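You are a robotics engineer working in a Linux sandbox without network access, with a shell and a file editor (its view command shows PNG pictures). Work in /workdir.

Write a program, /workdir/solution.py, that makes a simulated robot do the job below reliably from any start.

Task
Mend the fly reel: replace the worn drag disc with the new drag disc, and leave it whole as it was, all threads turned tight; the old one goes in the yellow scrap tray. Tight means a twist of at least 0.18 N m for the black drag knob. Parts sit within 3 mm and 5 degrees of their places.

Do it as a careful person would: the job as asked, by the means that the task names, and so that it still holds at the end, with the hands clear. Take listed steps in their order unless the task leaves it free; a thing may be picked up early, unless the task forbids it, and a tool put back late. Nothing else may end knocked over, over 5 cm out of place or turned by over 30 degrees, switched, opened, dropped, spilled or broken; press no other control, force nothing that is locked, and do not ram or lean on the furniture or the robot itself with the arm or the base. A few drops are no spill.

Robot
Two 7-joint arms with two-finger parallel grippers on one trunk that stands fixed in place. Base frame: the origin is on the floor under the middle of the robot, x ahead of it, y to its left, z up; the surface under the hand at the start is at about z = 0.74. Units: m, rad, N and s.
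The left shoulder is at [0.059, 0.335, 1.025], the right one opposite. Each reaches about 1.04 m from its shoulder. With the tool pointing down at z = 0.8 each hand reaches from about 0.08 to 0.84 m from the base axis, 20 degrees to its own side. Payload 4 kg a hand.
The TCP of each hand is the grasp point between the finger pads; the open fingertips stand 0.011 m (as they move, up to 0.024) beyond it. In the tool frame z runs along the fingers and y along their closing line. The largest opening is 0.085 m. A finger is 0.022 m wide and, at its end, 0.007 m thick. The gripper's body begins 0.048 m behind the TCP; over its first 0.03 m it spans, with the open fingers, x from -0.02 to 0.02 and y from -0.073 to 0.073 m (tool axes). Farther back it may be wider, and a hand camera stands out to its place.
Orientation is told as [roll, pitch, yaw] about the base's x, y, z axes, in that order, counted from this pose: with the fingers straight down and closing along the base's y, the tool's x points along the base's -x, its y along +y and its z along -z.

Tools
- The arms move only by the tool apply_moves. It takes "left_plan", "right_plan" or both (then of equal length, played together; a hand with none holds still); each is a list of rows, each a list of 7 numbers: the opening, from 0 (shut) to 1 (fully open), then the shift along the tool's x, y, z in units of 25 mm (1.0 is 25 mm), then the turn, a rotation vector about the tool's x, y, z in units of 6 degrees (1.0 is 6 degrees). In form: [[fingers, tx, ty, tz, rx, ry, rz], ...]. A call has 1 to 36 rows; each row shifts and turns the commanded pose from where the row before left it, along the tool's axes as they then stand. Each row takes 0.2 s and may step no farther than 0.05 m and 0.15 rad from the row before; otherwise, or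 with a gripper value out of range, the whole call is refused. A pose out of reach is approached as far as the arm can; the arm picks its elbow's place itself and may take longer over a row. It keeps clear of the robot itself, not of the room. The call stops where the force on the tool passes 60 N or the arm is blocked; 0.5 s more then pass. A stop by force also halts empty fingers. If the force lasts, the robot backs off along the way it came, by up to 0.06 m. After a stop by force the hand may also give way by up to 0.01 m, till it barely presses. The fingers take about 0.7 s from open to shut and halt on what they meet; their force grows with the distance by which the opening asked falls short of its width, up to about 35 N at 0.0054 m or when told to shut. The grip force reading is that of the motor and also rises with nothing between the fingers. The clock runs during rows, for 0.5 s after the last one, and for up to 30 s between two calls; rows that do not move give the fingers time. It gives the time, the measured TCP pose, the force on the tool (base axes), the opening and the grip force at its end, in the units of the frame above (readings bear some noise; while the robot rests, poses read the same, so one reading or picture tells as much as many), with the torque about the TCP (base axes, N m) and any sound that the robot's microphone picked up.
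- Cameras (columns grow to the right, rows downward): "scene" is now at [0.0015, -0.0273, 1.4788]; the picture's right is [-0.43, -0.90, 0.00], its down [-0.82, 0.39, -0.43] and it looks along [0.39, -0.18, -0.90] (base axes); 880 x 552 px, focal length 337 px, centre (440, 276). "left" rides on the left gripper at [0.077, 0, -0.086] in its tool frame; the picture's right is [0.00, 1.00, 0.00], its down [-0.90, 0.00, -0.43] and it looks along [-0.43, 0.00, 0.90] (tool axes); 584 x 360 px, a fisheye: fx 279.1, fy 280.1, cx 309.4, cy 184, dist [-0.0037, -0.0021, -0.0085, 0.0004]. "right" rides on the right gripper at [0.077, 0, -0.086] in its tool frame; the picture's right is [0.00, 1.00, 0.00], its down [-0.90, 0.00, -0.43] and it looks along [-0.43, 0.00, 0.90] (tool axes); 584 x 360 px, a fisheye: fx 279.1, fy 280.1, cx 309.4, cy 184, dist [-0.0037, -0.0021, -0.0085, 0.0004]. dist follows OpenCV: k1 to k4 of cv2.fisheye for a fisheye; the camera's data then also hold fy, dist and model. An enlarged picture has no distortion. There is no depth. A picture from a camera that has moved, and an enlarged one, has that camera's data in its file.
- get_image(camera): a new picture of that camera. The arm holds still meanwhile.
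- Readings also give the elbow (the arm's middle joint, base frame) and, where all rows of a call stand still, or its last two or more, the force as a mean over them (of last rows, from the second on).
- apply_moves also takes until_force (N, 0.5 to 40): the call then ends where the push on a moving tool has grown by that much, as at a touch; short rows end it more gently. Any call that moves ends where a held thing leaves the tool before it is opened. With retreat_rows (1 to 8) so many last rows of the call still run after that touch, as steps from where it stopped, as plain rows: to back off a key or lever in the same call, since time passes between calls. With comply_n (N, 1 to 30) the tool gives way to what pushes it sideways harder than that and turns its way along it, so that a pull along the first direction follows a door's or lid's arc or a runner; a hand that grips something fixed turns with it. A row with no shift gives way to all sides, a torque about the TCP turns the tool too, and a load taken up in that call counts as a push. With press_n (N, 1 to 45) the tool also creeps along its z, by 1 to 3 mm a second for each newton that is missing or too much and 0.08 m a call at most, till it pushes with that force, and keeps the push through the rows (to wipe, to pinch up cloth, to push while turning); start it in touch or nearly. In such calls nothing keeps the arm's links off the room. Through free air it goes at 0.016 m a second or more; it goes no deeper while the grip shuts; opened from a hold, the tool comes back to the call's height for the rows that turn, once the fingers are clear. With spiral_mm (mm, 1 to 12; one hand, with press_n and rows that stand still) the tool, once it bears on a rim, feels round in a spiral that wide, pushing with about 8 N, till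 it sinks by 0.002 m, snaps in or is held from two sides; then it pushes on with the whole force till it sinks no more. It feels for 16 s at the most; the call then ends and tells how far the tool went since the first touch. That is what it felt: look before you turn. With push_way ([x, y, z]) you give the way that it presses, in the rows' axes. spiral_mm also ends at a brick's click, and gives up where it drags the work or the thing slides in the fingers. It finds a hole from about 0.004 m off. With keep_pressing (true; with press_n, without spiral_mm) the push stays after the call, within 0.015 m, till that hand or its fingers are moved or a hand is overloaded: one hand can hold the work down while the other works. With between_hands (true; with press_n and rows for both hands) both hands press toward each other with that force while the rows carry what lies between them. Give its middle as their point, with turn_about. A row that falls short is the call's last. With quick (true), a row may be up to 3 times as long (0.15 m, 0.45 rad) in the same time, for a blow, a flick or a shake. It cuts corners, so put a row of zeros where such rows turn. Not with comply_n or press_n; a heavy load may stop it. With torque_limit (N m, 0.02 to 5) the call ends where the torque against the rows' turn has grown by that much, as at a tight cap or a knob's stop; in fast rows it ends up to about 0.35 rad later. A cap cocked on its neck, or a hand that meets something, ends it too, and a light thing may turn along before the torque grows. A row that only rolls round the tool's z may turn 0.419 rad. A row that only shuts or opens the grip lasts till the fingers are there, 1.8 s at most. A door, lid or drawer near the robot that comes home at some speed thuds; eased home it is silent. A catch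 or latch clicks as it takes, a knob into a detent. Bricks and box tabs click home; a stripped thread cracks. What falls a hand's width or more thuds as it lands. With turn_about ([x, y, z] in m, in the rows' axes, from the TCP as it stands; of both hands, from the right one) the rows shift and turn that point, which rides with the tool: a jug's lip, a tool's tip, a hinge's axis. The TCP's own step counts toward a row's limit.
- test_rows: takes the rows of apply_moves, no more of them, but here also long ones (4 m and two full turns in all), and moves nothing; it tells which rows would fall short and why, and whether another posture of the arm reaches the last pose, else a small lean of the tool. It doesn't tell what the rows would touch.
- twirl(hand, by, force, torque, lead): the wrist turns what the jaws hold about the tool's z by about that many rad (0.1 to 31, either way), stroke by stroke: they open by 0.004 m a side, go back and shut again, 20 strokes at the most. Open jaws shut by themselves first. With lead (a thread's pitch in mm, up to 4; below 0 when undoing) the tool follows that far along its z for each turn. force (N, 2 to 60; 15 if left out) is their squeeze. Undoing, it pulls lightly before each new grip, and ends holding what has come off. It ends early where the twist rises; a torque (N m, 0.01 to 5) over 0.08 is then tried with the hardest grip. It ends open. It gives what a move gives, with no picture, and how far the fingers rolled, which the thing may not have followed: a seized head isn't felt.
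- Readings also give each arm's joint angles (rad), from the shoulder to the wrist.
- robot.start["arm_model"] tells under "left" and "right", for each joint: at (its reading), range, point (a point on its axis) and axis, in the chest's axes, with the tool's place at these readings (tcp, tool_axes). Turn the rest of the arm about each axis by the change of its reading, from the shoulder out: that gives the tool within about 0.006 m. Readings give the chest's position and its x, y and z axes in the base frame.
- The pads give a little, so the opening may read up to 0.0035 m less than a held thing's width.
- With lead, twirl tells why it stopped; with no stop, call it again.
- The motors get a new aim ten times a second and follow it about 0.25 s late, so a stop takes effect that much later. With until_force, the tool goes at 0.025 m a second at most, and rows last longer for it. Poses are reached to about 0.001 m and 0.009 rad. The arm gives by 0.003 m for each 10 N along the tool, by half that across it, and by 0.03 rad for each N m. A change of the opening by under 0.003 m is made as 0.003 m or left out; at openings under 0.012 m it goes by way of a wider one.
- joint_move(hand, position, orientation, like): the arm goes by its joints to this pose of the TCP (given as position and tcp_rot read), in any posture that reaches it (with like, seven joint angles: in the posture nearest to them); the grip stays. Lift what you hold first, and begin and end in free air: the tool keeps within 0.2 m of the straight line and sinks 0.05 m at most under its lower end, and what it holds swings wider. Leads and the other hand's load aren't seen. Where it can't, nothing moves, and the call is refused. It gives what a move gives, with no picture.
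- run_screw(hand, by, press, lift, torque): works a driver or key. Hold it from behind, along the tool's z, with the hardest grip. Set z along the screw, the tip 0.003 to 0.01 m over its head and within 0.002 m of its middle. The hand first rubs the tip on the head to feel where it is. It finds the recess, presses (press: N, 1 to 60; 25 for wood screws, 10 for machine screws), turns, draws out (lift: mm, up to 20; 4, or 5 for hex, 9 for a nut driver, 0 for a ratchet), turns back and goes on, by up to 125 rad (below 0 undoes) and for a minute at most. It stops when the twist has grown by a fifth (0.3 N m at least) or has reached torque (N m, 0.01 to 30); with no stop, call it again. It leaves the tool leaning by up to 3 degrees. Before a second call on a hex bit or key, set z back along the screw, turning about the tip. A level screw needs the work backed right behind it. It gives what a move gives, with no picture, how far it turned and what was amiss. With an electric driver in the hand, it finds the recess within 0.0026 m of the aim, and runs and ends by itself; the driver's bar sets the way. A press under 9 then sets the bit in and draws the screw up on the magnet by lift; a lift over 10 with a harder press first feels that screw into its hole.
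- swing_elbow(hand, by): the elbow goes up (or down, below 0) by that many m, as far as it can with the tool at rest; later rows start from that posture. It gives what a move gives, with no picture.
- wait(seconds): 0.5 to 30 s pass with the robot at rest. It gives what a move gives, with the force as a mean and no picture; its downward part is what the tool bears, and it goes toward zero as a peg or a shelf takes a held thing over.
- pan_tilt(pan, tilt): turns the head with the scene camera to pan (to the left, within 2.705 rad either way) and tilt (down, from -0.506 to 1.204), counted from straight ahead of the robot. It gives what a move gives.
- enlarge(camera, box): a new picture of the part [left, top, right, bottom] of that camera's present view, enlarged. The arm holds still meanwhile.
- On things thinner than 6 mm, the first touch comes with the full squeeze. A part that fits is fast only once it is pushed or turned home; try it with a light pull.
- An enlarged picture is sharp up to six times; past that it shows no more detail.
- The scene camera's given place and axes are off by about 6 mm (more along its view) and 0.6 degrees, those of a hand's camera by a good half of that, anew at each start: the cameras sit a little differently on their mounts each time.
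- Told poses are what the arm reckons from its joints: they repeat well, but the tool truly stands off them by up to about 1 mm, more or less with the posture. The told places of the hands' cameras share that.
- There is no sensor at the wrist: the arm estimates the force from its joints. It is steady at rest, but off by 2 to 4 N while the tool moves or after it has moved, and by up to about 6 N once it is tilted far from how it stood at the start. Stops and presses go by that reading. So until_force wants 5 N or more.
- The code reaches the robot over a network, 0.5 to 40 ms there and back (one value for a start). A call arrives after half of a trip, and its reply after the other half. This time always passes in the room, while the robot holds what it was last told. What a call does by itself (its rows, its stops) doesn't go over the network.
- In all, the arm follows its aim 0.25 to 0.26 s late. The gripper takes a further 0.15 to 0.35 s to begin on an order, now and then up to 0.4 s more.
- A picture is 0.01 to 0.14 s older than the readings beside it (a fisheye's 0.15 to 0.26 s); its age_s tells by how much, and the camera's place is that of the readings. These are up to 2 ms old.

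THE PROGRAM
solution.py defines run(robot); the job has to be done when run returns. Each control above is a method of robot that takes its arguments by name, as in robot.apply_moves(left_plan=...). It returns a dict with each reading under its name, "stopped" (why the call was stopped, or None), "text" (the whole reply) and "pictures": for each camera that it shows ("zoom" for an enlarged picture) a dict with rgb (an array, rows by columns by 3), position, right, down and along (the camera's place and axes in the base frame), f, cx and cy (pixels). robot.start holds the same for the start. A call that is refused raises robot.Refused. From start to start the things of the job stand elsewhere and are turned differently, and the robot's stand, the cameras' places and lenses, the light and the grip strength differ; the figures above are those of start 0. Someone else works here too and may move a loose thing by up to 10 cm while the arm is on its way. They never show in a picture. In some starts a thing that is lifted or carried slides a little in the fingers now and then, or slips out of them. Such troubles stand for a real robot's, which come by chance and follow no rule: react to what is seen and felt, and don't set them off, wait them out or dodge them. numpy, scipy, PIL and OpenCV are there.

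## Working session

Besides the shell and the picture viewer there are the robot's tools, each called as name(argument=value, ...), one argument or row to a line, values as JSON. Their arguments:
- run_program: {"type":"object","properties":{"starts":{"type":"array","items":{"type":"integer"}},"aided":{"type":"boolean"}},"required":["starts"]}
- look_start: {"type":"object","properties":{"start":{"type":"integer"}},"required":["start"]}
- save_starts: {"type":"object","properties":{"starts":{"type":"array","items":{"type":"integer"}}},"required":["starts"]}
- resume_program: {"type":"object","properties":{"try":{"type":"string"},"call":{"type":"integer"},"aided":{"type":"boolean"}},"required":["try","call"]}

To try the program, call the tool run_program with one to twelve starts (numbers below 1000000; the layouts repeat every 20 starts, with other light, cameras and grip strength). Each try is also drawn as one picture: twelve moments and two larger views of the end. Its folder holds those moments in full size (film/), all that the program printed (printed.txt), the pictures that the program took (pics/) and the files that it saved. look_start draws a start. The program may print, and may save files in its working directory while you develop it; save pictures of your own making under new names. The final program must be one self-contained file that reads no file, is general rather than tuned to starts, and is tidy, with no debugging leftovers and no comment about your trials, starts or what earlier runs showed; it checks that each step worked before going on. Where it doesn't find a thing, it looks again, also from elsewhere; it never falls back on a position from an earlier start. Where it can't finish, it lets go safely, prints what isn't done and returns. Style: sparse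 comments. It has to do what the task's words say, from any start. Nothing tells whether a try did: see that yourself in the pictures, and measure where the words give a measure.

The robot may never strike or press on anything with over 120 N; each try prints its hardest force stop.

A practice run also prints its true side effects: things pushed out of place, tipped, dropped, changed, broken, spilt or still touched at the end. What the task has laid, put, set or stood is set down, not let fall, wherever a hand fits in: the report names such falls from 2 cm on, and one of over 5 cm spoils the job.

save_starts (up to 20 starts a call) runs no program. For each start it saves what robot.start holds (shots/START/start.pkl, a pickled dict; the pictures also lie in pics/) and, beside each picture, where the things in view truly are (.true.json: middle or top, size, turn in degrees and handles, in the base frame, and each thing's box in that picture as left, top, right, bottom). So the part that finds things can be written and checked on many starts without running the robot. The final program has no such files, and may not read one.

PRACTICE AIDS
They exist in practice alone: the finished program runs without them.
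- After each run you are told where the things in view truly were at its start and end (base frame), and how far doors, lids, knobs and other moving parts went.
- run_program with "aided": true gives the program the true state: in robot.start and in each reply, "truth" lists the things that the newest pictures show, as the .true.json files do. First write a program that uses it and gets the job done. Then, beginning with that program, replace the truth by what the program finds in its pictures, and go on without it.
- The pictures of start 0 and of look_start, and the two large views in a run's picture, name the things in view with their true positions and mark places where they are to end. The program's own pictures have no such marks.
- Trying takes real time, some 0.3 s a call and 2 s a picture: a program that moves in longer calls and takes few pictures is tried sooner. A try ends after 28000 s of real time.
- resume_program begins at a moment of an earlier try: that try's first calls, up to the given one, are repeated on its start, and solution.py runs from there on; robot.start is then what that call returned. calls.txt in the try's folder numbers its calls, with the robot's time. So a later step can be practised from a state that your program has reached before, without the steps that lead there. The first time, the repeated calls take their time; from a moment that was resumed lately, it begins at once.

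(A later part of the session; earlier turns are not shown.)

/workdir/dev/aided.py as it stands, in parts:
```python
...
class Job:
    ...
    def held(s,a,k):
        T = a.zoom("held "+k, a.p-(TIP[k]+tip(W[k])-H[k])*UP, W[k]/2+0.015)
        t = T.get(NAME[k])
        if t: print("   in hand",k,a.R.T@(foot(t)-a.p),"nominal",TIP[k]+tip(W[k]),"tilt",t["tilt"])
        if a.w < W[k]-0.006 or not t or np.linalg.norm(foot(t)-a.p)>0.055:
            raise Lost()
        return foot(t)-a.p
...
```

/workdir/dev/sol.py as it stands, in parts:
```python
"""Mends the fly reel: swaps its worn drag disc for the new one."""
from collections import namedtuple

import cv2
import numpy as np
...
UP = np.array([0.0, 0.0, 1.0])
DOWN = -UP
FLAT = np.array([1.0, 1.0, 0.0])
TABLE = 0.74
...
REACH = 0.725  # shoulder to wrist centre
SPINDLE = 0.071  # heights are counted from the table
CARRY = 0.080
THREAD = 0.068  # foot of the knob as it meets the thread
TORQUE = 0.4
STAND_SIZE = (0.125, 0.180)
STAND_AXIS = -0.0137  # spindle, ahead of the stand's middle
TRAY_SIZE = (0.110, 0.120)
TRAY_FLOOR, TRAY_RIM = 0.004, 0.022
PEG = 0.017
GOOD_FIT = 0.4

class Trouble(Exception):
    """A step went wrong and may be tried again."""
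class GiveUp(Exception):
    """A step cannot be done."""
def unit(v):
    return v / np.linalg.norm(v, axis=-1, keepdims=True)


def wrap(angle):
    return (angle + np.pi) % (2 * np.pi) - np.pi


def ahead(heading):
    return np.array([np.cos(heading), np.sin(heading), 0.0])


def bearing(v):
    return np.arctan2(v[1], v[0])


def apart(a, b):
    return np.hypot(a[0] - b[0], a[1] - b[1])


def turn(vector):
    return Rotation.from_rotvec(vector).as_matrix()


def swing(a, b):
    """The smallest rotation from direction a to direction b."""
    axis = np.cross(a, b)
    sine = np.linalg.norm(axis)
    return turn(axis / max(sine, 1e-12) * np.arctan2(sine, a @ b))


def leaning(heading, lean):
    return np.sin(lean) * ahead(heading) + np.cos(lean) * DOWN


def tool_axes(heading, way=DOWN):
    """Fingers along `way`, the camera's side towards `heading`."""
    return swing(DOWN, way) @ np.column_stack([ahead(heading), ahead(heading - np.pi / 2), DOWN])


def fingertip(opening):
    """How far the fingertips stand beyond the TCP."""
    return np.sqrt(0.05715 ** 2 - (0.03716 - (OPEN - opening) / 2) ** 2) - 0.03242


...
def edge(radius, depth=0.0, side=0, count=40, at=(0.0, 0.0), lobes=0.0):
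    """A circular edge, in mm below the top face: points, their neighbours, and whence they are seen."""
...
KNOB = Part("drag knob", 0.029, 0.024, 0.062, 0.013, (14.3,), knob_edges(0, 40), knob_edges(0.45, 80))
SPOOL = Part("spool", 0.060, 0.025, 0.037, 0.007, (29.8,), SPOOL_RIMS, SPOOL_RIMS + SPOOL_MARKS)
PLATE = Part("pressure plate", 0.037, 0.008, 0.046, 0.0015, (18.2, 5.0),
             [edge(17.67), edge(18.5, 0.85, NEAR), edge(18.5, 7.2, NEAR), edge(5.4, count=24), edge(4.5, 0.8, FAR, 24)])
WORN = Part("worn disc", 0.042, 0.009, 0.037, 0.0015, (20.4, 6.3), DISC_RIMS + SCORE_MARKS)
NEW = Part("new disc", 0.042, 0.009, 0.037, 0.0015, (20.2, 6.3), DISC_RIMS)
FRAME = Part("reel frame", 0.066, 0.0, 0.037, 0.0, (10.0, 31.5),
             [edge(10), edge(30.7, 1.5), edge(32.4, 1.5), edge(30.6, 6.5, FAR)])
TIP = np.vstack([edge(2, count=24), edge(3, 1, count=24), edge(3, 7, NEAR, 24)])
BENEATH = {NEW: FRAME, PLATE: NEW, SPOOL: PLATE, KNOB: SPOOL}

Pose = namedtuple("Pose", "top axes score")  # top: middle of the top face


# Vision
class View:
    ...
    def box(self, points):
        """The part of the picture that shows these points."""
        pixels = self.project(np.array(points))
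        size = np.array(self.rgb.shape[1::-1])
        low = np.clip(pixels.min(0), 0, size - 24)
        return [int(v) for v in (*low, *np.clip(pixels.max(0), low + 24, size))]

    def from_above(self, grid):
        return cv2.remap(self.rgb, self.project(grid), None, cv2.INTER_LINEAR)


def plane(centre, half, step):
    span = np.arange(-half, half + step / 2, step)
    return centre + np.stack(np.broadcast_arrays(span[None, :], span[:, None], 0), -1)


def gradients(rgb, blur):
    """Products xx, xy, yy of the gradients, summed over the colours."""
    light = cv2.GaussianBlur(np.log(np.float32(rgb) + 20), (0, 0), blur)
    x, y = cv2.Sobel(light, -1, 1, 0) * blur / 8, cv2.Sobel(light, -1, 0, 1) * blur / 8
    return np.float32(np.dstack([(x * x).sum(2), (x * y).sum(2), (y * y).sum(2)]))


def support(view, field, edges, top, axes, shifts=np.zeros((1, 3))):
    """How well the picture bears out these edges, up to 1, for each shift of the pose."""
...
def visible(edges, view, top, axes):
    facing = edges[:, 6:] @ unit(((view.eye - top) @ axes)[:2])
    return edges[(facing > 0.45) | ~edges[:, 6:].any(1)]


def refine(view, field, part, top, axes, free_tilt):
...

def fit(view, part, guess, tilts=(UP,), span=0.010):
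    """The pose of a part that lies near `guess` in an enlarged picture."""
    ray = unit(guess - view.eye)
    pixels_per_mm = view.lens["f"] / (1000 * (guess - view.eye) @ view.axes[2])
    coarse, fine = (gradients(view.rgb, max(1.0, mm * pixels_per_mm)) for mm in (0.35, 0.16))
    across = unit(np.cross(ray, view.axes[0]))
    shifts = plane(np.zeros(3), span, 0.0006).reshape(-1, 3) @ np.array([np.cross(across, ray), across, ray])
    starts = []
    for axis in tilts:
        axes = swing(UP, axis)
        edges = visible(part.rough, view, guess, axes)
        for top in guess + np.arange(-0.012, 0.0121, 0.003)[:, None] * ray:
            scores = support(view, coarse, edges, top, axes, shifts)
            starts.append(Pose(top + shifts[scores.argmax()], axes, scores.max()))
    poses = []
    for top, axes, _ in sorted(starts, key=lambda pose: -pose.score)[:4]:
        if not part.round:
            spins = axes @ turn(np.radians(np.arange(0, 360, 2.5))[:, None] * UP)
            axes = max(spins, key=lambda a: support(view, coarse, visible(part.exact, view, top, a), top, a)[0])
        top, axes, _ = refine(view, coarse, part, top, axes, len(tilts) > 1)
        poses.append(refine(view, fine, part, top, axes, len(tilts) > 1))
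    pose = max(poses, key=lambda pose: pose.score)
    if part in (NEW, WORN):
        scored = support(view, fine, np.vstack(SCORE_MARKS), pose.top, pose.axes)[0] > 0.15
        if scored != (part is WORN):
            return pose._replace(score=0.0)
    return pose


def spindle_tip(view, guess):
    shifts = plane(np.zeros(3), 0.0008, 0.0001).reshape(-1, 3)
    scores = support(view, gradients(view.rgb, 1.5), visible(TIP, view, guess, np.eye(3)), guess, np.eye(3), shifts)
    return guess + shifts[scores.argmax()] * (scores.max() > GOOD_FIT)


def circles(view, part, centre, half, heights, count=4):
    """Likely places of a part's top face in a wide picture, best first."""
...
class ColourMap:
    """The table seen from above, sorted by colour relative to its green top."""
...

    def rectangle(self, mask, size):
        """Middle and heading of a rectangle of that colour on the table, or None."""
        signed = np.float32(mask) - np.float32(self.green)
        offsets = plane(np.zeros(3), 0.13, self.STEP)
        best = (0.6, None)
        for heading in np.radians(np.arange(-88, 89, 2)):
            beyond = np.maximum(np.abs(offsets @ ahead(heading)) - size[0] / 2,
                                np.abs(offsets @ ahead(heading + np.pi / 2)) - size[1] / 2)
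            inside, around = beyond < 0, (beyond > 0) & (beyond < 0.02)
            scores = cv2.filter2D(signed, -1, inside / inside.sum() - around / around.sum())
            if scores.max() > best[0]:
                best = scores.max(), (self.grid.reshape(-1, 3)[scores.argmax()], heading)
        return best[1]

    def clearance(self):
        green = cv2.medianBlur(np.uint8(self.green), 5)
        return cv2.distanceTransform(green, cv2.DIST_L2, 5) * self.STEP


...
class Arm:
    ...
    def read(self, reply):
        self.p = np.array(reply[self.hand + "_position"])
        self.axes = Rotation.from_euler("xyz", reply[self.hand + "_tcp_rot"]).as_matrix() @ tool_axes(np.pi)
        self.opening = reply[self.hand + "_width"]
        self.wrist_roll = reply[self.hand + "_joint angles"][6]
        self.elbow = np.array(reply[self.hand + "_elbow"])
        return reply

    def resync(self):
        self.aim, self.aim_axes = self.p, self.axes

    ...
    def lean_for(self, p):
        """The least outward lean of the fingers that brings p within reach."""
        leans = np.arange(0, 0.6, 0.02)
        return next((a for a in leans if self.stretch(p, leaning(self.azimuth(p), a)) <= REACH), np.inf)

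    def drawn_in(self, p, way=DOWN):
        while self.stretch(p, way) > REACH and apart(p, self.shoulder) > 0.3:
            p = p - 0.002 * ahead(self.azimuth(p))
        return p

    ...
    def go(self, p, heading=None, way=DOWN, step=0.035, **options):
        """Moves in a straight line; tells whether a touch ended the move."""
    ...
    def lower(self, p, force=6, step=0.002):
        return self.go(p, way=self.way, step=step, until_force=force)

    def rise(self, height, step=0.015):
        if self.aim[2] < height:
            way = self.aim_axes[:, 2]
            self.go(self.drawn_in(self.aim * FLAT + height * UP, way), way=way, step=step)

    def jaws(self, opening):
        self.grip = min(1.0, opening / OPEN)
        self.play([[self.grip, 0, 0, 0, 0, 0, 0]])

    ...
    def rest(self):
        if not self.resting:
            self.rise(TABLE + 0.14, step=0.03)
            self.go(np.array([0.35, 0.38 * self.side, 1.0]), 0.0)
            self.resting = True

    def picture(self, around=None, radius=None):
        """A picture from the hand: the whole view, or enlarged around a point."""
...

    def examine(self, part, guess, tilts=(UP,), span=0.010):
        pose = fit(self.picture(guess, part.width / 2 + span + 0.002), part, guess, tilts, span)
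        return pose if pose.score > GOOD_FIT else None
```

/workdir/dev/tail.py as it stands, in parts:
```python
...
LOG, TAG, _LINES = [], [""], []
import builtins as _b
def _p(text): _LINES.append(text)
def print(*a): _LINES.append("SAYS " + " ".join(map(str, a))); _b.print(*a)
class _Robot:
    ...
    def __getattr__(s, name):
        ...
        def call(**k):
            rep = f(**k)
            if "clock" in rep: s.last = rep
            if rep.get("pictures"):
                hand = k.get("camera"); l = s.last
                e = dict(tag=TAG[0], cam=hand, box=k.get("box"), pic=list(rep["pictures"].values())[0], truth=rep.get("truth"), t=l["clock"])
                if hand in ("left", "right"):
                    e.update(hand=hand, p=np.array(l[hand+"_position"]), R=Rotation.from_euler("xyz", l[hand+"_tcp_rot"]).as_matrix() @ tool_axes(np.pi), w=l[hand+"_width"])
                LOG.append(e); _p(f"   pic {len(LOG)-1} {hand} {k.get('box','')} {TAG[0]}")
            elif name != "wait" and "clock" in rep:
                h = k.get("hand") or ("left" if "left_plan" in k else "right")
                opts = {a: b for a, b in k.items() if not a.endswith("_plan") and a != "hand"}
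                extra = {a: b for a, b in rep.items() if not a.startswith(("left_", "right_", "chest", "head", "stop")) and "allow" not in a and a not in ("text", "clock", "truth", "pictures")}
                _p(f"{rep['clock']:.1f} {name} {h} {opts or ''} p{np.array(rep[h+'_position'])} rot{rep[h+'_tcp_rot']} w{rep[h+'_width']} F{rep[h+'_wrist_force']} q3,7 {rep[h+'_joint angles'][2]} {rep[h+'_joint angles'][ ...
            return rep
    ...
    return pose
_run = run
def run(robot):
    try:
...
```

```bash
cd /workdir && python3 - <<'E'
s=open('dev/sol.py').read()
a=s.index("def fit(view"); b=s.index("def spindle_tip")
s=s[:a]+'''def fit(view, part, guess, tilts=(UP,), span=0.010):
    """The pose of a part near `guess` in an enlarged picture; its axis is tilts[0] unless it is clearly not."""
    ray = unit(guess - view.eye)
    pixels_per_mm = view.lens["f"] / (1000 * (guess - view.eye) @ view.axes[2])
    coarse, fine = (gradients(view.rgb, max(1.0, mm * pixels_per_mm)) for mm in (0.35, 0.16))
    across = unit(np.cross(ray, view.axes[0]))
    shifts = plane(np.zeros(3), span, 0.0006).reshape(-1, 3) @ np.array([np.cross(across, ray), across, ray])

    def scan(axis):
        axes = swing(UP, axis)
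        edges = visible(part.rough, view, guess, axes)
        for top in guess + np.arange(-0.012, 0.0121, 0.003)[:, None] * ray:
            scores = support(view, coarse, edges, top, axes, shifts)
            yield Pose(top + shifts[scores.argmax()], axes, scores.max())

    def polish(starts, free_tilt):
        for top, axes, _ in sorted(starts, key=score_of)[-4:]:
            if not part.round:
                spins = axes @ turn(np.radians(np.arange(0, 360, 2.5))[:, None] * UP)
                axes = max(spins, key=lambda a: support(view, coarse, visible(part.exact, view, top, a), top, a)[0])
            top, axes, _ = refine(view, coarse, part, top, axes, free_tilt)
            yield refine(view, fine, part, top, axes, free_tilt)

    starts = [list(scan(axis)) for axis in tilts]
    straight = max(polish(starts[0], False), key=score_of)
    tilted = max(polish(sum(starts, []), True), key=score_of)
    pose = tilted if tilted.score > straight.score + 0.04 else straight
    if part in (NEW, WORN):
        red, _, blue = np.median(view.from_above(pose.top + edge(15)[None, :, :3] @ pose.axes.T)[0], 0) + 8
        if (red > 1.58 * blue) != (part is NEW):
            return pose._replace(score=0.0)
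    return pose


'''+s[b:]
s=s.replace('''Pose = namedtuple("Pose", "top axes score")  # top: middle of the top face
''','''Pose = namedtuple("Pose", "top axes score")  # top: middle of the top face
score_of = attrgetter("score")
''')
s=s.replace("from collections import namedtuple\n","from collections import namedtuple\nfrom operator import attrgetter\n")
s=s.replace('''def spindle_tip(view, guess):
    shifts = plane(np.zeros(3), 0.0008, 0.0001)''','''def spindle_tip(view, guess):
    shifts = plane(np.zeros(3), 0.0012, 0.0001)''')
s=s.replace("(scores.max() > GOOD_FIT)","(scores.max() > 0.3)")
s=s.replace('''PEG = 0.017
''','''TRAVEL = 0.125  # TCP of an empty hand
''')
s=s.replace('''def fingertip(opening):''','''def over(p, height=TRAVEL):
    return p * FLAT + (TABLE + height) * UP


def tilt(axis):
    return np.arccos(np.clip(axis[2], -1, 1))


def fingertip(opening):''')
a=s.index("    def examine(self, part")
s=s[:a]+'''    def examine(self, part, guess, tilts=(UP,), span=0.010):
        pose = fit(self.picture(guess, part.width / 2 + span + 0.002), part, guess, tilts, span)
        return pose if pose.score > GOOD_FIT else None

    def posture(self, p, heading, lean=0.0):
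        """Heading and way of the fingers for working at p."""
        lean = max(lean, min(self.lean_for(p + 0.02 * UP), 0.6))
        return (self.azimuth(p), leaning(self.azimuth(p), lean)) if lean else (heading, DOWN)

    def hover(self, p, heading, way=DOWN, back=0.025):
        """Brings the camera over p."""
        self.rise(TABLE + 0.10, step=0.03)
        target = p - tool_axes(heading, way) @ [back, 0, 0.07]
        self.go(self.drawn_in(over(target, max(TRAVEL, target[2] - TABLE)), way), heading, way)
        if abs((self.elbow - self.shoulder) @ ahead(self.azimuth(self.p) + np.pi / 2)) > 0.12:
            self.read(self.robot.swing_elbow(hand=self.hand, by=0.15))
            self.resync()

    def calibrate(self, part, top):
        """Finds how far the camera sits off its told place, by viewing one part from several sides."""
        azimuth, terms, seen = self.azimuth(top), [], []
        for heading, lean in ((azimuth + 1.3, 0.0), (azimuth - 1.3, 0.0), (azimuth, 0.5)):
            way = leaning(azimuth, lean)
            target = top - tool_axes(heading, way) @ [0.02, 0, 0.07]
            self.go(self.drawn_in(over(target, max(0.10, target[2] - TABLE)), way), heading, way)
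            pose = self.examine(part, top, span=0.016)
            if pose is None:
                raise Trouble(f"the {part.name} went out of sight")
            terms.append(np.hstack([-self.axes, np.eye(3)]))
            seen.append(pose.top)
        terms, seen = np.vstack(terms), np.hstack(seen)
        solution = np.linalg.lstsq(terms, seen, rcond=None)[0]
        if np.abs(terms @ solution - seen).max() > 0.002:
            raise Trouble(f"the views of the {part.name} disagree")
        self.camera_error = self.camera_error + solution[:3]
        self.calibrated = True
        return solution[3:]
'''
open('dev/sol.py','w').write(s)
E
cat > dev/job.py <<'E'


# The job

class Job:
    def __init__(self, robot):
        self.robot = robot
        self.arms = [Arm(robot, "left"), Arm(robot, "right")]
        self.arm = self.arms[0]
        self.table = TABLE
        self.scene_error = np.zeros(3)
        self.place = {}
        self.axis = self.heading = self.tray = self.spin = None
        self.held = self.grasp = None
        self.blocked = []

    # Looking

    def overviews(self):
        """The table as the head sees it, first ahead and then to either side."""
        for pan in (0.0, 0.4, -0.4):
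            self.robot.pan_tilt(pan=pan, tilt=0.9)
            centre = over(0.6 * ahead(pan), 0.01)
            self.wide = View(self.robot.get_image(camera="scene")["pictures"]["scene"], self.scene_error)
            yield self.from_head(centre + [[x, y, 0] for x in (-0.32, 0.32) for y in (-0.42, 0.42)]), centre

    def from_head(self, points):
        return View(self.robot.enlarge(camera="scene", box=self.wide.box(points))["pictures"]["zoom"], self.scene_error)

    def stand_back(self):
        for arm in self.arms:
            arm.rest()

    def find_rectangle(self, name, colour, size):
        self.stand_back()
        for view, centre in self.overviews():
            found = ColourMap(view, centre, 0.42).rectangle(colour, size)
            if found:
                return found
        raise GiveUp(f"the {name} is not in sight")

    def search_table(self, part):
        self.stand_back()
        for view, centre in self.overviews():
            for lead in circles(view, part, centre, 0.42, self.levels(part), 6):
                close = self.from_head(plane(lead, 0.06, 0.12).reshape(-1, 3))
                if fit(close, part, lead).score > GOOD_FIT:
                    return lead
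        raise GiveUp(f"the {part.name} is not in sight")

    def search_nearby(self, part):
        arm, last = self.arm, self.place[part]
        for height in (TRAVEL, TRAVEL + 0.08):
            arm.rise(TABLE + height, step=0.03)
            for lead in circles(arm.picture(), part, last, 0.2, self.levels(part)):
                pose = arm.examine(part, lead, TILTS)
                if pose:
                    return pose.top
        return self.search_table(part)

    def levels(self, part):
        return self.table + part.height + np.arange(0.004, part.seat + 0.01, 0.011)

    def locate(self, part, goal=None):
        """Brings the fittest hand over the part and measures its pose."""
        for _ in range(7):
            guess = self.place[part]
            arm = self.take_arm(guess, guess if goal is None else goal)
            arm.hover(guess, *arm.posture(guess, self.clear_heading(part)))
            pose = arm.examine(part, guess, span=0.016) or arm.examine(part, guess, TILTS)
            if pose is None:
                self.place[part] = self.search_nearby(part)
            elif not arm.calibrated:
                self.place[part] = arm.calibrate(part, pose.top)
            else:
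                self.place[part] = pose.top
                if apart(pose.top, guess) < 0.012:
                    return pose
        raise GiveUp(f"the {part.name} cannot be made out")

    def tray_near(self, p):
        found = ColourMap(self.arm.picture(), over(p, TRAY_RIM - 0.004), 0.22).rectangle("yellow", TRAY_SIZE)
        return found and found[0]

    def check_grasp(self):
        """Measures how the part lies in the fingers; tells whether it could be seen."""
        arm, part, (top, axes, _) = self.arm, self.held, self.grasp
        tilts = arm.axes @ turn(np.outer([0, -0.3, 0.3, -0.6, 0.6], [0, 1, 0])) @ axes[:, 2]
        pose = arm.examine(part, arm.p + arm.axes @ top, tilts)
        self.feel()
        if pose:
            self.note_grasp(part, pose)
        return pose is not None

    def note_grasp(self, part, pose):
        arm = self.arm
        self.held, self.grasp = part, Pose((pose.top - arm.p) @ arm.axes, arm.axes.T @ pose.axes, pose.score)

    def feel(self):
        if abs(self.arm.opening - self.held.width) > 0.005:
            raise Trouble(f"the {self.held.name} is not in the fingers")

    # Choosing

    def take_arm(self, place, goal):
        def effort(arm):
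            here, there = arm.stretch(over(place)), arm.stretch(over(goal))
            return max(here, REACH), max(here, there, 0.69) + 0.01 * (arm is not self.arm)

        arm = min(self.arms, key=effort)
        if arm is not self.arm:
            self.arm.rest()
        self.arm = arm
        return arm

    def for_other_arm(self, goal, reach):
        own = self.arm.stretch(over(goal))
        return own > reach and min(arm.stretch(over(goal)) for arm in self.arms) < own - 0.01

    def on_spindle(self, p):
        return apart(p, self.axis) < 0.006

    def clear_heading(self, part):
        """A heading at which the fingers miss what stands round the part."""
        p = self.place[part]
        obstacles = [(point, 0.0) for point in self.blocked]
        if not self.on_spindle(p):
            obstacles += [(place, other.width / 2) for other, place in self.place.items() if other is not part]
            obstacles += [(self.axis, FRAME.width / 2)]
            rod = self.axis + ROD * ahead(self.heading)
            obstacles += [(rod + y * ahead(self.heading + np.pi / 2), 0.012) for y in np.linspace(-0.08, 0.08, 9)]

        def room(offset):
            gaps = [apart(finger, centre) - radius
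                    for finger in fingers(part, p, self.heading + offset) for centre, radius in obstacles]
            return min(gaps + [0.02]) - 0.003 * abs(offset)

        limit = 0.6 if self.on_spindle(p) else 1.5
        return self.heading + max(np.arange(-limit, limit + 0.01, 0.3), key=room)

    def free_spot(self):
        view, centre = next(self.overviews())
        colours = ColourMap(view, over(centre, 0.0), 0.42)
        stretch = np.maximum(*(arm.stretch(over(colours.grid)) for arm in self.arms))
        cost = np.linalg.norm(colours.grid - (self.axis - 0.13 * ahead(self.heading)), axis=-1)
        cost += 20 * np.maximum(0.06 - colours.clearance(), 0) + 10 * np.maximum(stretch - 0.69, 0)
        return colours.grid.reshape(-1, 3)[cost.argmin()] * FLAT + self.table * UP

    def upright(self, heading):
        """Heading and way of the fingers that stand the held part upright, the spool turned as it was."""
        axes = self.grasp.axes
        if self.held is SPOOL:
            heading = self.spin - bearing(tool_axes(0.0) @ swing(axes[:, 2], DOWN) @ axes[:, 0])
        return heading, swing(tool_axes(heading) @ axes[:, 2], UP) @ DOWN

    # Handling

    def pick(self, part, pose):
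        arm = self.arm
        heading, way = arm.posture(pose.top, self.clear_heading(part))
        if tilt(pose.axes[:, 2]) > 0.1 and way is DOWN:
            way = -pose.axes[:, 2]
        corner = 0.011 * np.linalg.norm(np.cross(way, pose.axes[:, 2]))
        foot = pose.top - part.height * pose.axes[:, 2]
        target = foot + (part.bite + corner) * pose.axes[:, 2] - fingertip(part.width) * way
        arm.jaws(part.width + 0.016)
        arm.go(target - (part.height - part.bite + 0.012) * way, heading, way)
        if arm.lower(target, force=8, step=0.005) and arm.p[2] > target[2] + 0.0025:
            self.blocked += fingers(part, pose.top, heading)
            raise Trouble(f"a finger met something beside the {part.name}")
        arm.jaws(0.0)
        self.note_grasp(part, pose)
        self.blocked = []
        self.feel()

    def foot(self):
        """Where the foot of the held part is."""
        return self.arm.p + self.arm.axes @ (self.grasp.top - self.held.height * self.grasp.axes[:, 2])

    def lift(self):
        self.arm.rise(self.arm.p[2] + self.table + CARRY - self.foot()[2])

    def carry(self, foot, heading, way):
        offset = tool_axes(heading, way) @ (self.grasp.top - self.held.height * self.grasp.axes[:, 2])
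        self.arm.go(self.arm.drawn_in(foot - offset, way), heading, way)
        self.feel()

    def release(self):
        arm, part = self.arm, self.held
        self.place[part] = arm.p + arm.axes @ self.grasp.top
        self.held = None
        arm.jaws(part.width + 0.012)
        arm.go(arm.aim - 0.03 * arm.way, way=arm.way, step=0.015)

    def set_down(self, spot, heading, way):
        self.carry(spot + 0.015 * UP, heading, way)
        if not self.arm.lower(self.arm.aim - 0.025 * UP, force=5) or self.foot()[2] > spot[2] + 0.013:
            raise Trouble(f"the {self.held.name} found no rest")
        self.release()

    def park(self):
        spot = self.free_spot()
        self.carry(spot + CARRY * UP, *self.upright(self.heading))
        self.check_grasp()
        self.set_down(spot, *self.upright(self.heading))

    def scrap(self):
        arm = self.arm
        if self.for_other_arm(self.tray, REACH + 0.04):
            return self.park()
        heading, way = arm.posture(over(self.tray, 0.03), 0.0, lean=0.15)
        self.carry(over(self.tray - 0.055 * ahead(heading), CARRY), heading, way)
        tray = self.tray_near(self.tray)
        if tray is None or apart(tray, self.tray) > 0.03:
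            self.tray = self.find_rectangle("scrap tray", "yellow", TRAY_SIZE)[0] if tray is None else tray
            raise Trouble("the scrap tray stands elsewhere")
        self.tray = tray
        spot = (tray - 0.008 * ahead(heading)) * FLAT + (self.table + TRAY_FLOOR) * UP
        self.carry(spot + 0.04 * UP, heading, way)
        self.set_down(spot, heading, way)

    def find_spindle(self, beneath):
        level = beneath.seat + beneath.height
        guess = self.axis * FLAT + (self.table + level) * UP
        view = self.arm.picture(guess, beneath.width / 2 + 0.010)
        pose = fit(view, beneath, guess)
        if pose.score < GOOD_FIT or np.abs(pose.top - guess).max() > 0.004:
            raise Trouble(f"the {beneath.name} is not seen in its place")
        return spindle_tip(view, pose.top + (SPINDLE - level) * UP)

    def mount(self):
        arm, part = self.arm, self.held
        heading, way = self.upright(self.heading)
        if self.for_other_arm(self.axis, REACH) or tilt(-way) > 0.2 or abs(wrap(heading - self.heading)) > 0.65:
            return self.park()
        self.carry(over(self.axis - 0.035 * ahead(heading), CARRY + 0.01), heading, way)
        tip = self.find_spindle(BENEATH[part])
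        self.carry(tip + 0.009 * UP, heading, way)
        if not self.check_grasp() or tilt(-self.upright(heading)[1]) > 0.2:
            return self.park()
        arm.aim = arm.p
        self.carry(tip + 0.004 * UP, *self.upright(heading))
        seat = tip[2] - SPINDLE + (THREAD if part is KNOB else part.seat)
        arm.lower(arm.aim - (self.foot()[2] - seat + 0.006) * UP)
        self.feel()
        if self.foot()[2] > seat + 0.002:
            raise Trouble(f"the {part.name} did not go on the spindle")
        self.release()

    def recover(self):
        arm = self.arm
        arm.read(self.robot.wait(seconds=0.5))
        if self.held and abs(arm.opening - self.held.width) > 0.005:
            self.place[self.held] = self.last_seen()
            self.held = None
        if not self.held:
            arm.rise(TABLE + TRAVEL)

    def last_seen(self):
        return self.arm.p * FLAT + (self.table + self.held.height + 0.005) * UP

    # Steps

    def bring(self, part, deliver, done, goal=None):
        """Fetches and delivers a part until it is seen where it belongs."""
        for _ in range(10):
            try:
                if not self.held:
                    pose = self.locate(part, goal)
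                    if done(part, pose):
                        return pose
                    if part is SPOOL and self.spin is None:
                        self.spin = bearing(pose.axes[:, 0])
                    if part is KNOB and self.on_spindle(pose.top):
                        self.unscrew(pose)
                    else:
                        self.pick(part, pose)
                self.lift()
                deliver()
            except Trouble as trouble:
                print(f"Trying again: {trouble}")
                self.recover()
        raise GiveUp(f"the {part.name} could not be brought to its place")

    def parked(self, part, pose):
        return apart(pose.top, self.axis) > 0.1

    def scrapped(self, part, pose):
        tray = self.tray_near(pose.top)
        return tray is not None and apart(tray, pose.top) < 0.05 and pose.top[2] < self.table + TRAY_RIM

    def seated(self, part, pose):
        gap = pose.top[2] - part.height - self.table - part.seat
        turned = part is SPOOL and abs(wrap(bearing(pose.axes[:, 0]) - self.spin)) > 0.3
        return (apart(pose.top, self.axis) < 0.003 and tilt(pose.axes[:, 2]) < 0.08 and not turned
                and gap < (THREAD - KNOB.seat if part is KNOB else 0.0) + 0.0025)

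    def twirl(self, pose, direction, **options):
        arm = self.arm
        arm.jaws(KNOB.width + 0.016)
        target = pose.top + (KNOB.bite - KNOB.height + fingertip(KNOB.width)) * UP
        arm.go(target + 0.02 * UP, self.heading)
        if arm.lower(target, force=8, step=0.005):
            raise Trouble("a finger met the drag knob")
        return arm.twirl(by=13 * direction, lead=direction, force=30, **options)

    def unscrew(self, pose):
        if "come off" not in self.twirl(pose, -1):
            raise Trouble("the drag knob is still on its thread")
        arm = self.arm
        arm.jaws(0.0)
        depth = KNOB.bite - KNOB.height + fingertip(KNOB.width)
        self.note_grasp(KNOB, pose._replace(top=arm.p - depth * UP))

    def tighten(self):
        for _ in range(10):
            pose = self.bring(KNOB, self.mount, self.seated, self.axis)
            try:
                if "torque asked" in self.twirl(pose, 1, torque=TORQUE):
                    if self.locate(KNOB).top[2] < self.table + KNOB.seat + KNOB.height + 0.0015:
                        return
                    self.bring(KNOB, self.park, self.parked)
            except Trouble as trouble:
                print(f"Trying again: {trouble}")
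                self.recover()
        raise GiveUp("the drag knob does not come tight")

    def survey(self):
        middle, self.heading = self.find_rectangle("reel stand", "blue", STAND_SIZE)
        self.axis = middle + STAND_AXIS * ahead(self.heading)
        self.place[KNOB] = over(self.axis, KNOB.seat + KNOB.height)
        top = self.bring(KNOB, None, lambda part, pose: True).top
        self.table = top[2] - KNOB.seat - KNOB.height
        self.scene_error = (top - self.axis) * FLAT
        self.axis = top
        for part in (SPOOL, PLATE, WORN):
            self.place[part] = top * FLAT + (self.table + part.seat + part.height) * UP
        self.place[NEW] = self.search_table(NEW)
        self.tray = self.find_rectangle("scrap tray", "yellow", TRAY_SIZE)[0]

    def steps(self):
        yield "find the reel, the new disc and the tray", self.survey
        for part in (KNOB, SPOOL, PLATE):
            yield f"take off the {part.name}", lambda part=part: self.bring(part, self.park, self.parked)
        yield "scrap the worn disc", lambda: self.bring(WORN, self.scrap, self.scrapped, self.tray)
        for part in (NEW, PLATE, SPOOL):
            yield f"put on the {part.name}", lambda part=part: self.bring(part, self.mount, self.seated, self.axis)
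        yield "screw the drag knob tight", self.tighten

    def withdraw(self):
        try:
            if self.held:
                self.lift()
                self.park()
            self.stand_back()
        except (Trouble, self.robot.Refused) as trouble:
            print(f"The hands are not clear: {trouble}")


def run(robot):
    job = Job(robot)
    steps = list(job.steps())
    try:
        while steps:
            steps[0][1]()
            steps.pop(0)
        print("The reel has its new drag disc and the knob is tight.")
    except (GiveUp, Trouble, robot.Refused) as reason:
        print(f"Stopped, as {reason}. Not done: " + "; ".join(name for name, _ in steps))
    job.withdraw()
E
python3 - <<'E'
s=open('/workdir/dev/sol.py').read()
s=s.replace('''    def rectangle(self, mask, size):''','''    def rectangle(self, colour, size):''').replace("signed = np.float32(mask) - np.float32(self.green)","signed = np.float32(getattr(self, colour)) - np.float32(self.green)")
s=s.replace('''TRAY_SIZE =''','''ROD = 0.062  # rod, ahead of the spindle
TRAY_SIZE =''',1)
s=s.replace('''def fingertip(opening):''','''def fingers(part, p, heading):
    """Where the open fingers come down beside a part."""
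    return [p + side * (part.width / 2 + 0.012) * ahead(heading + np.pi / 2) for side in (1, -1)]


def fingertip(opening):''')
s=s.replace('''Pose = namedtuple(''','''TILTS = [UP] + [-leaning(heading, 0.4) for heading in np.radians(range(0, 360, 60))]

Pose = namedtuple(''')
open('/workdir/dev/sol.py','w').write(s)
E
cat dev/sol.py dev/job.py dev/tail.py > solution.py && python3 -c "import solution; print(solution.fingertip(0.029), solution.fingertip(0.045), solution.fingertip(0.06))"; python3 -m pyflakes solution.py 2>/dev/null | head
```

```text
0.02399114163000072 0.022092905811376455 0.019135861936350168
```

```bash
cd /workdir && python3 - <<'E'
s=open('dev/job.py').read()
s=s.replace('''        if "come off" not in self.twirl(pose, -1):
            raise Trouble("the drag knob is still on its thread")
        arm = self.arm
        arm.jaws(0.0)
        depth = KNOB.bite - KNOB.height + fingertip(KNOB.width)
        self.note_grasp(KNOB, pose._replace(top=arm.p - depth * UP))
''','''        for _ in range(6):
            if "come off" in self.twirl(pose, -1):
                self.arm.jaws(0.0)
                return self.note_grasp(KNOB, pose._replace(top=self.arm.p - KNOB_GRIP * UP))
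            pose = self.locate(KNOB)
            if not self.on_spindle(pose.top):
                return self.pick(KNOB, pose)
        raise GiveUp("the drag knob does not come off")
''')
s=s.replace("target = pose.top + (KNOB.bite - KNOB.height + fingertip(KNOB.width)) * UP","target = pose.top + KNOB_GRIP * UP")
s=s.replace('''        arm.jaws(0.0)
        self.note_grasp(part, pose)
        self.blocked = []
        self.feel()
''','''        arm.jaws(0.0)
        if abs(arm.opening - part.width) > 0.004:
            arm.jaws(part.width + 0.016)
            raise Trouble(f"the fingers missed the {part.name}")
        self.note_grasp(part, pose)
        self.blocked = []
''')
open('dev/job.py','w').write(s)
s=open('dev/sol.py').read()
s=s.replace("TORQUE = 0.4\n","KNOB_GRIP = 0.013  # TCP above the knob while it is turned\nTORQUE = 0.4\n")
open('dev/sol.py','w').write(s)
s=open('dev/tail.py').read()
s=s.replace("import builtins as _b\n","""import builtins as _b, sys as _s
def _where():
    f, n = _s._getframe(2), []
    while f and f.f_code.co_name != "run":
        if f.f_code.co_name not in ("<lambda>", "picture", "examine", "play", "go", "call", "bring"): n.append(f.f_code.co_name)
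        f = f.f_back
    return ">".join(n[::-1])
""")
s=s.replace("            rep = f(**k)\n","            rep = f(**k); TAG[0] = _where()\n")
s=s.replace("""_p(f"{rep['clock']:.1f} {name} {h} {opts or ''} p""","""_p(f"{rep['clock']:.1f} {TAG[0]} {name if name != 'apply_moves' else ''} {h[0]} {opts or ''} p""")
s=s.replace("_run = run\n","""_tip = spindle_tip
def spindle_tip(view, guess):
    t = _tip(view, guess); LOG[-1]["tip"] = t
    sc = support(view, gradients(view.rgb, 1.5), visible(TIP, view, t, np.eye(3)), t, np.eye(3))[0]
    _p(f"   tip {t} d {np.round((t-guess)*1e3,1)} score {sc:.2f}"); return t
_cal = Arm.calibrate
def calibrate(self, part, top):
    r = _cal(self, part, top); _p(f"   calibrated {self.hand} {self.camera_error*1e3} -> {r}"); return r
Arm.calibrate = calibrate
_run = run
""")
open('dev/tail.py','w').write(s)
E
cat > dev/mk.sh <<'E'
cd /workdir; if [ "$1" = pure ]; then cat dev/sol.py dev/job.py > solution.py; else cat dev/sol.py dev/job.py dev/tail.py > solution.py; fi; python3 -c "import solution"; rm -rf __pycache__
E
sh dev/mk.sh
```

```text
(no output)
```

run_program(
  starts=[3,7],
  aided=true,
)

```text
start 3: the program ran to its end; ended at 712 s after 256 calls; force stops 0; side effects: none; picture: runs/014_start3/film.png
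truly, at the start (base frame, m): fly reel frame middle [0.551, 0.078, 0.774], turned -110.0 degrees; new drag disc middle [0.625, 0.24, 0.761], turned -90.0 degrees; gold reel spool middle [0.538, 0.082, 0.794], turned -110.0 degrees; black drag knob middle [0.538, 0.082, 0.814], turned -110.0 degrees; worn tray top [0.651, -0.13, 0.744], turned -94.0 degrees; yellow scrap tray middle [0.651, -0.13, 0.751], turned -94.0 degrees; reel parts board middle [0.66, 0.295, 0.751], turned -90.0 degrees; orange club t-shirt middle [0.739, -0.436, 0.779], its own corners (two of the hem, then the upper outer ends) [[0.642, -0.451, 0.746], [0.732, -0.469, 0.746], [0.812, -0.499, 0.745], [0.703, -0.354, 0.745]], the middle of its top edge [0.838, -0.399, 0.755], 21% lying open; shirt basket middle [0.74, -0.44, 0.772], turned -90.0 degrees
truly, at the end (base frame, m): fly reel frame middle [0.551, 0.078, 0.774], turned -110.0 degrees; new drag disc middle [0.538, 0.082, 0.781], turned -93.0 degrees; brass pressure plate middle [0.538, 0.082, 0.79], turned -110.0 degrees; gold reel spool middle [0.538, 0.082, 0.794], turned -109.0 degrees; black drag knob middle [0.538, 0.082, 0.814], turned 75.0 degrees; worn drag disc middle [0.644, -0.133, 0.748], turned -71.0 degrees; worn tray top [0.651, -0.13, 0.744], turned -94.0 degrees; reel parts board middle [0.66, 0.295, 0.751], turned -90.0 degrees
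The reel has its new drag disc and the knob is tight.

start 7: the program ran to its end; ended at 744 s after 284 calls; force stops 0; side effects: none; picture: runs/014_start7/film.png
truly, at the start (base frame, m): fly reel frame middle [0.679, 0.034, 0.774], turned -94.0 degrees; new drag disc middle [0.643, 0.185, 0.761], turned -86.0 degrees; gold reel spool middle [0.665, 0.034, 0.794], turned -94.0 degrees; black drag knob middle [0.665, 0.034, 0.814], turned -94.0 degrees; worn tray top [0.669, -0.178, 0.744], turned -90.0 degrees; yellow scrap tray middle [0.669, -0.178, 0.751], turned -90.0 degrees; reel parts board middle [0.674, 0.242, 0.751], turned -86.0 degrees
truly, at the end (base frame, m): fly reel frame middle [0.679, 0.033, 0.774], turned -94.0 degrees; new drag disc middle [0.665, 0.034, 0.781], turned -86.0 degrees; brass pressure plate middle [0.665, 0.034, 0.79], turned -94.0 degrees; gold reel spool middle [0.665, 0.034, 0.794], turned -94.0 degrees; black drag knob middle [0.665, 0.034, 0.814], turned -135.0 degrees; worn drag disc middle [0.662, -0.178, 0.748], turned -79.0 degrees; worn tray top [0.669, -0.178, 0.744], turned -90.0 degrees; reel parts board middle [0.674, 0.242, 0.751], turned -86.0 degrees
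Trying again: the new disc did not go on the spindle
The reel has its new drag disc and the knob is tight.
```

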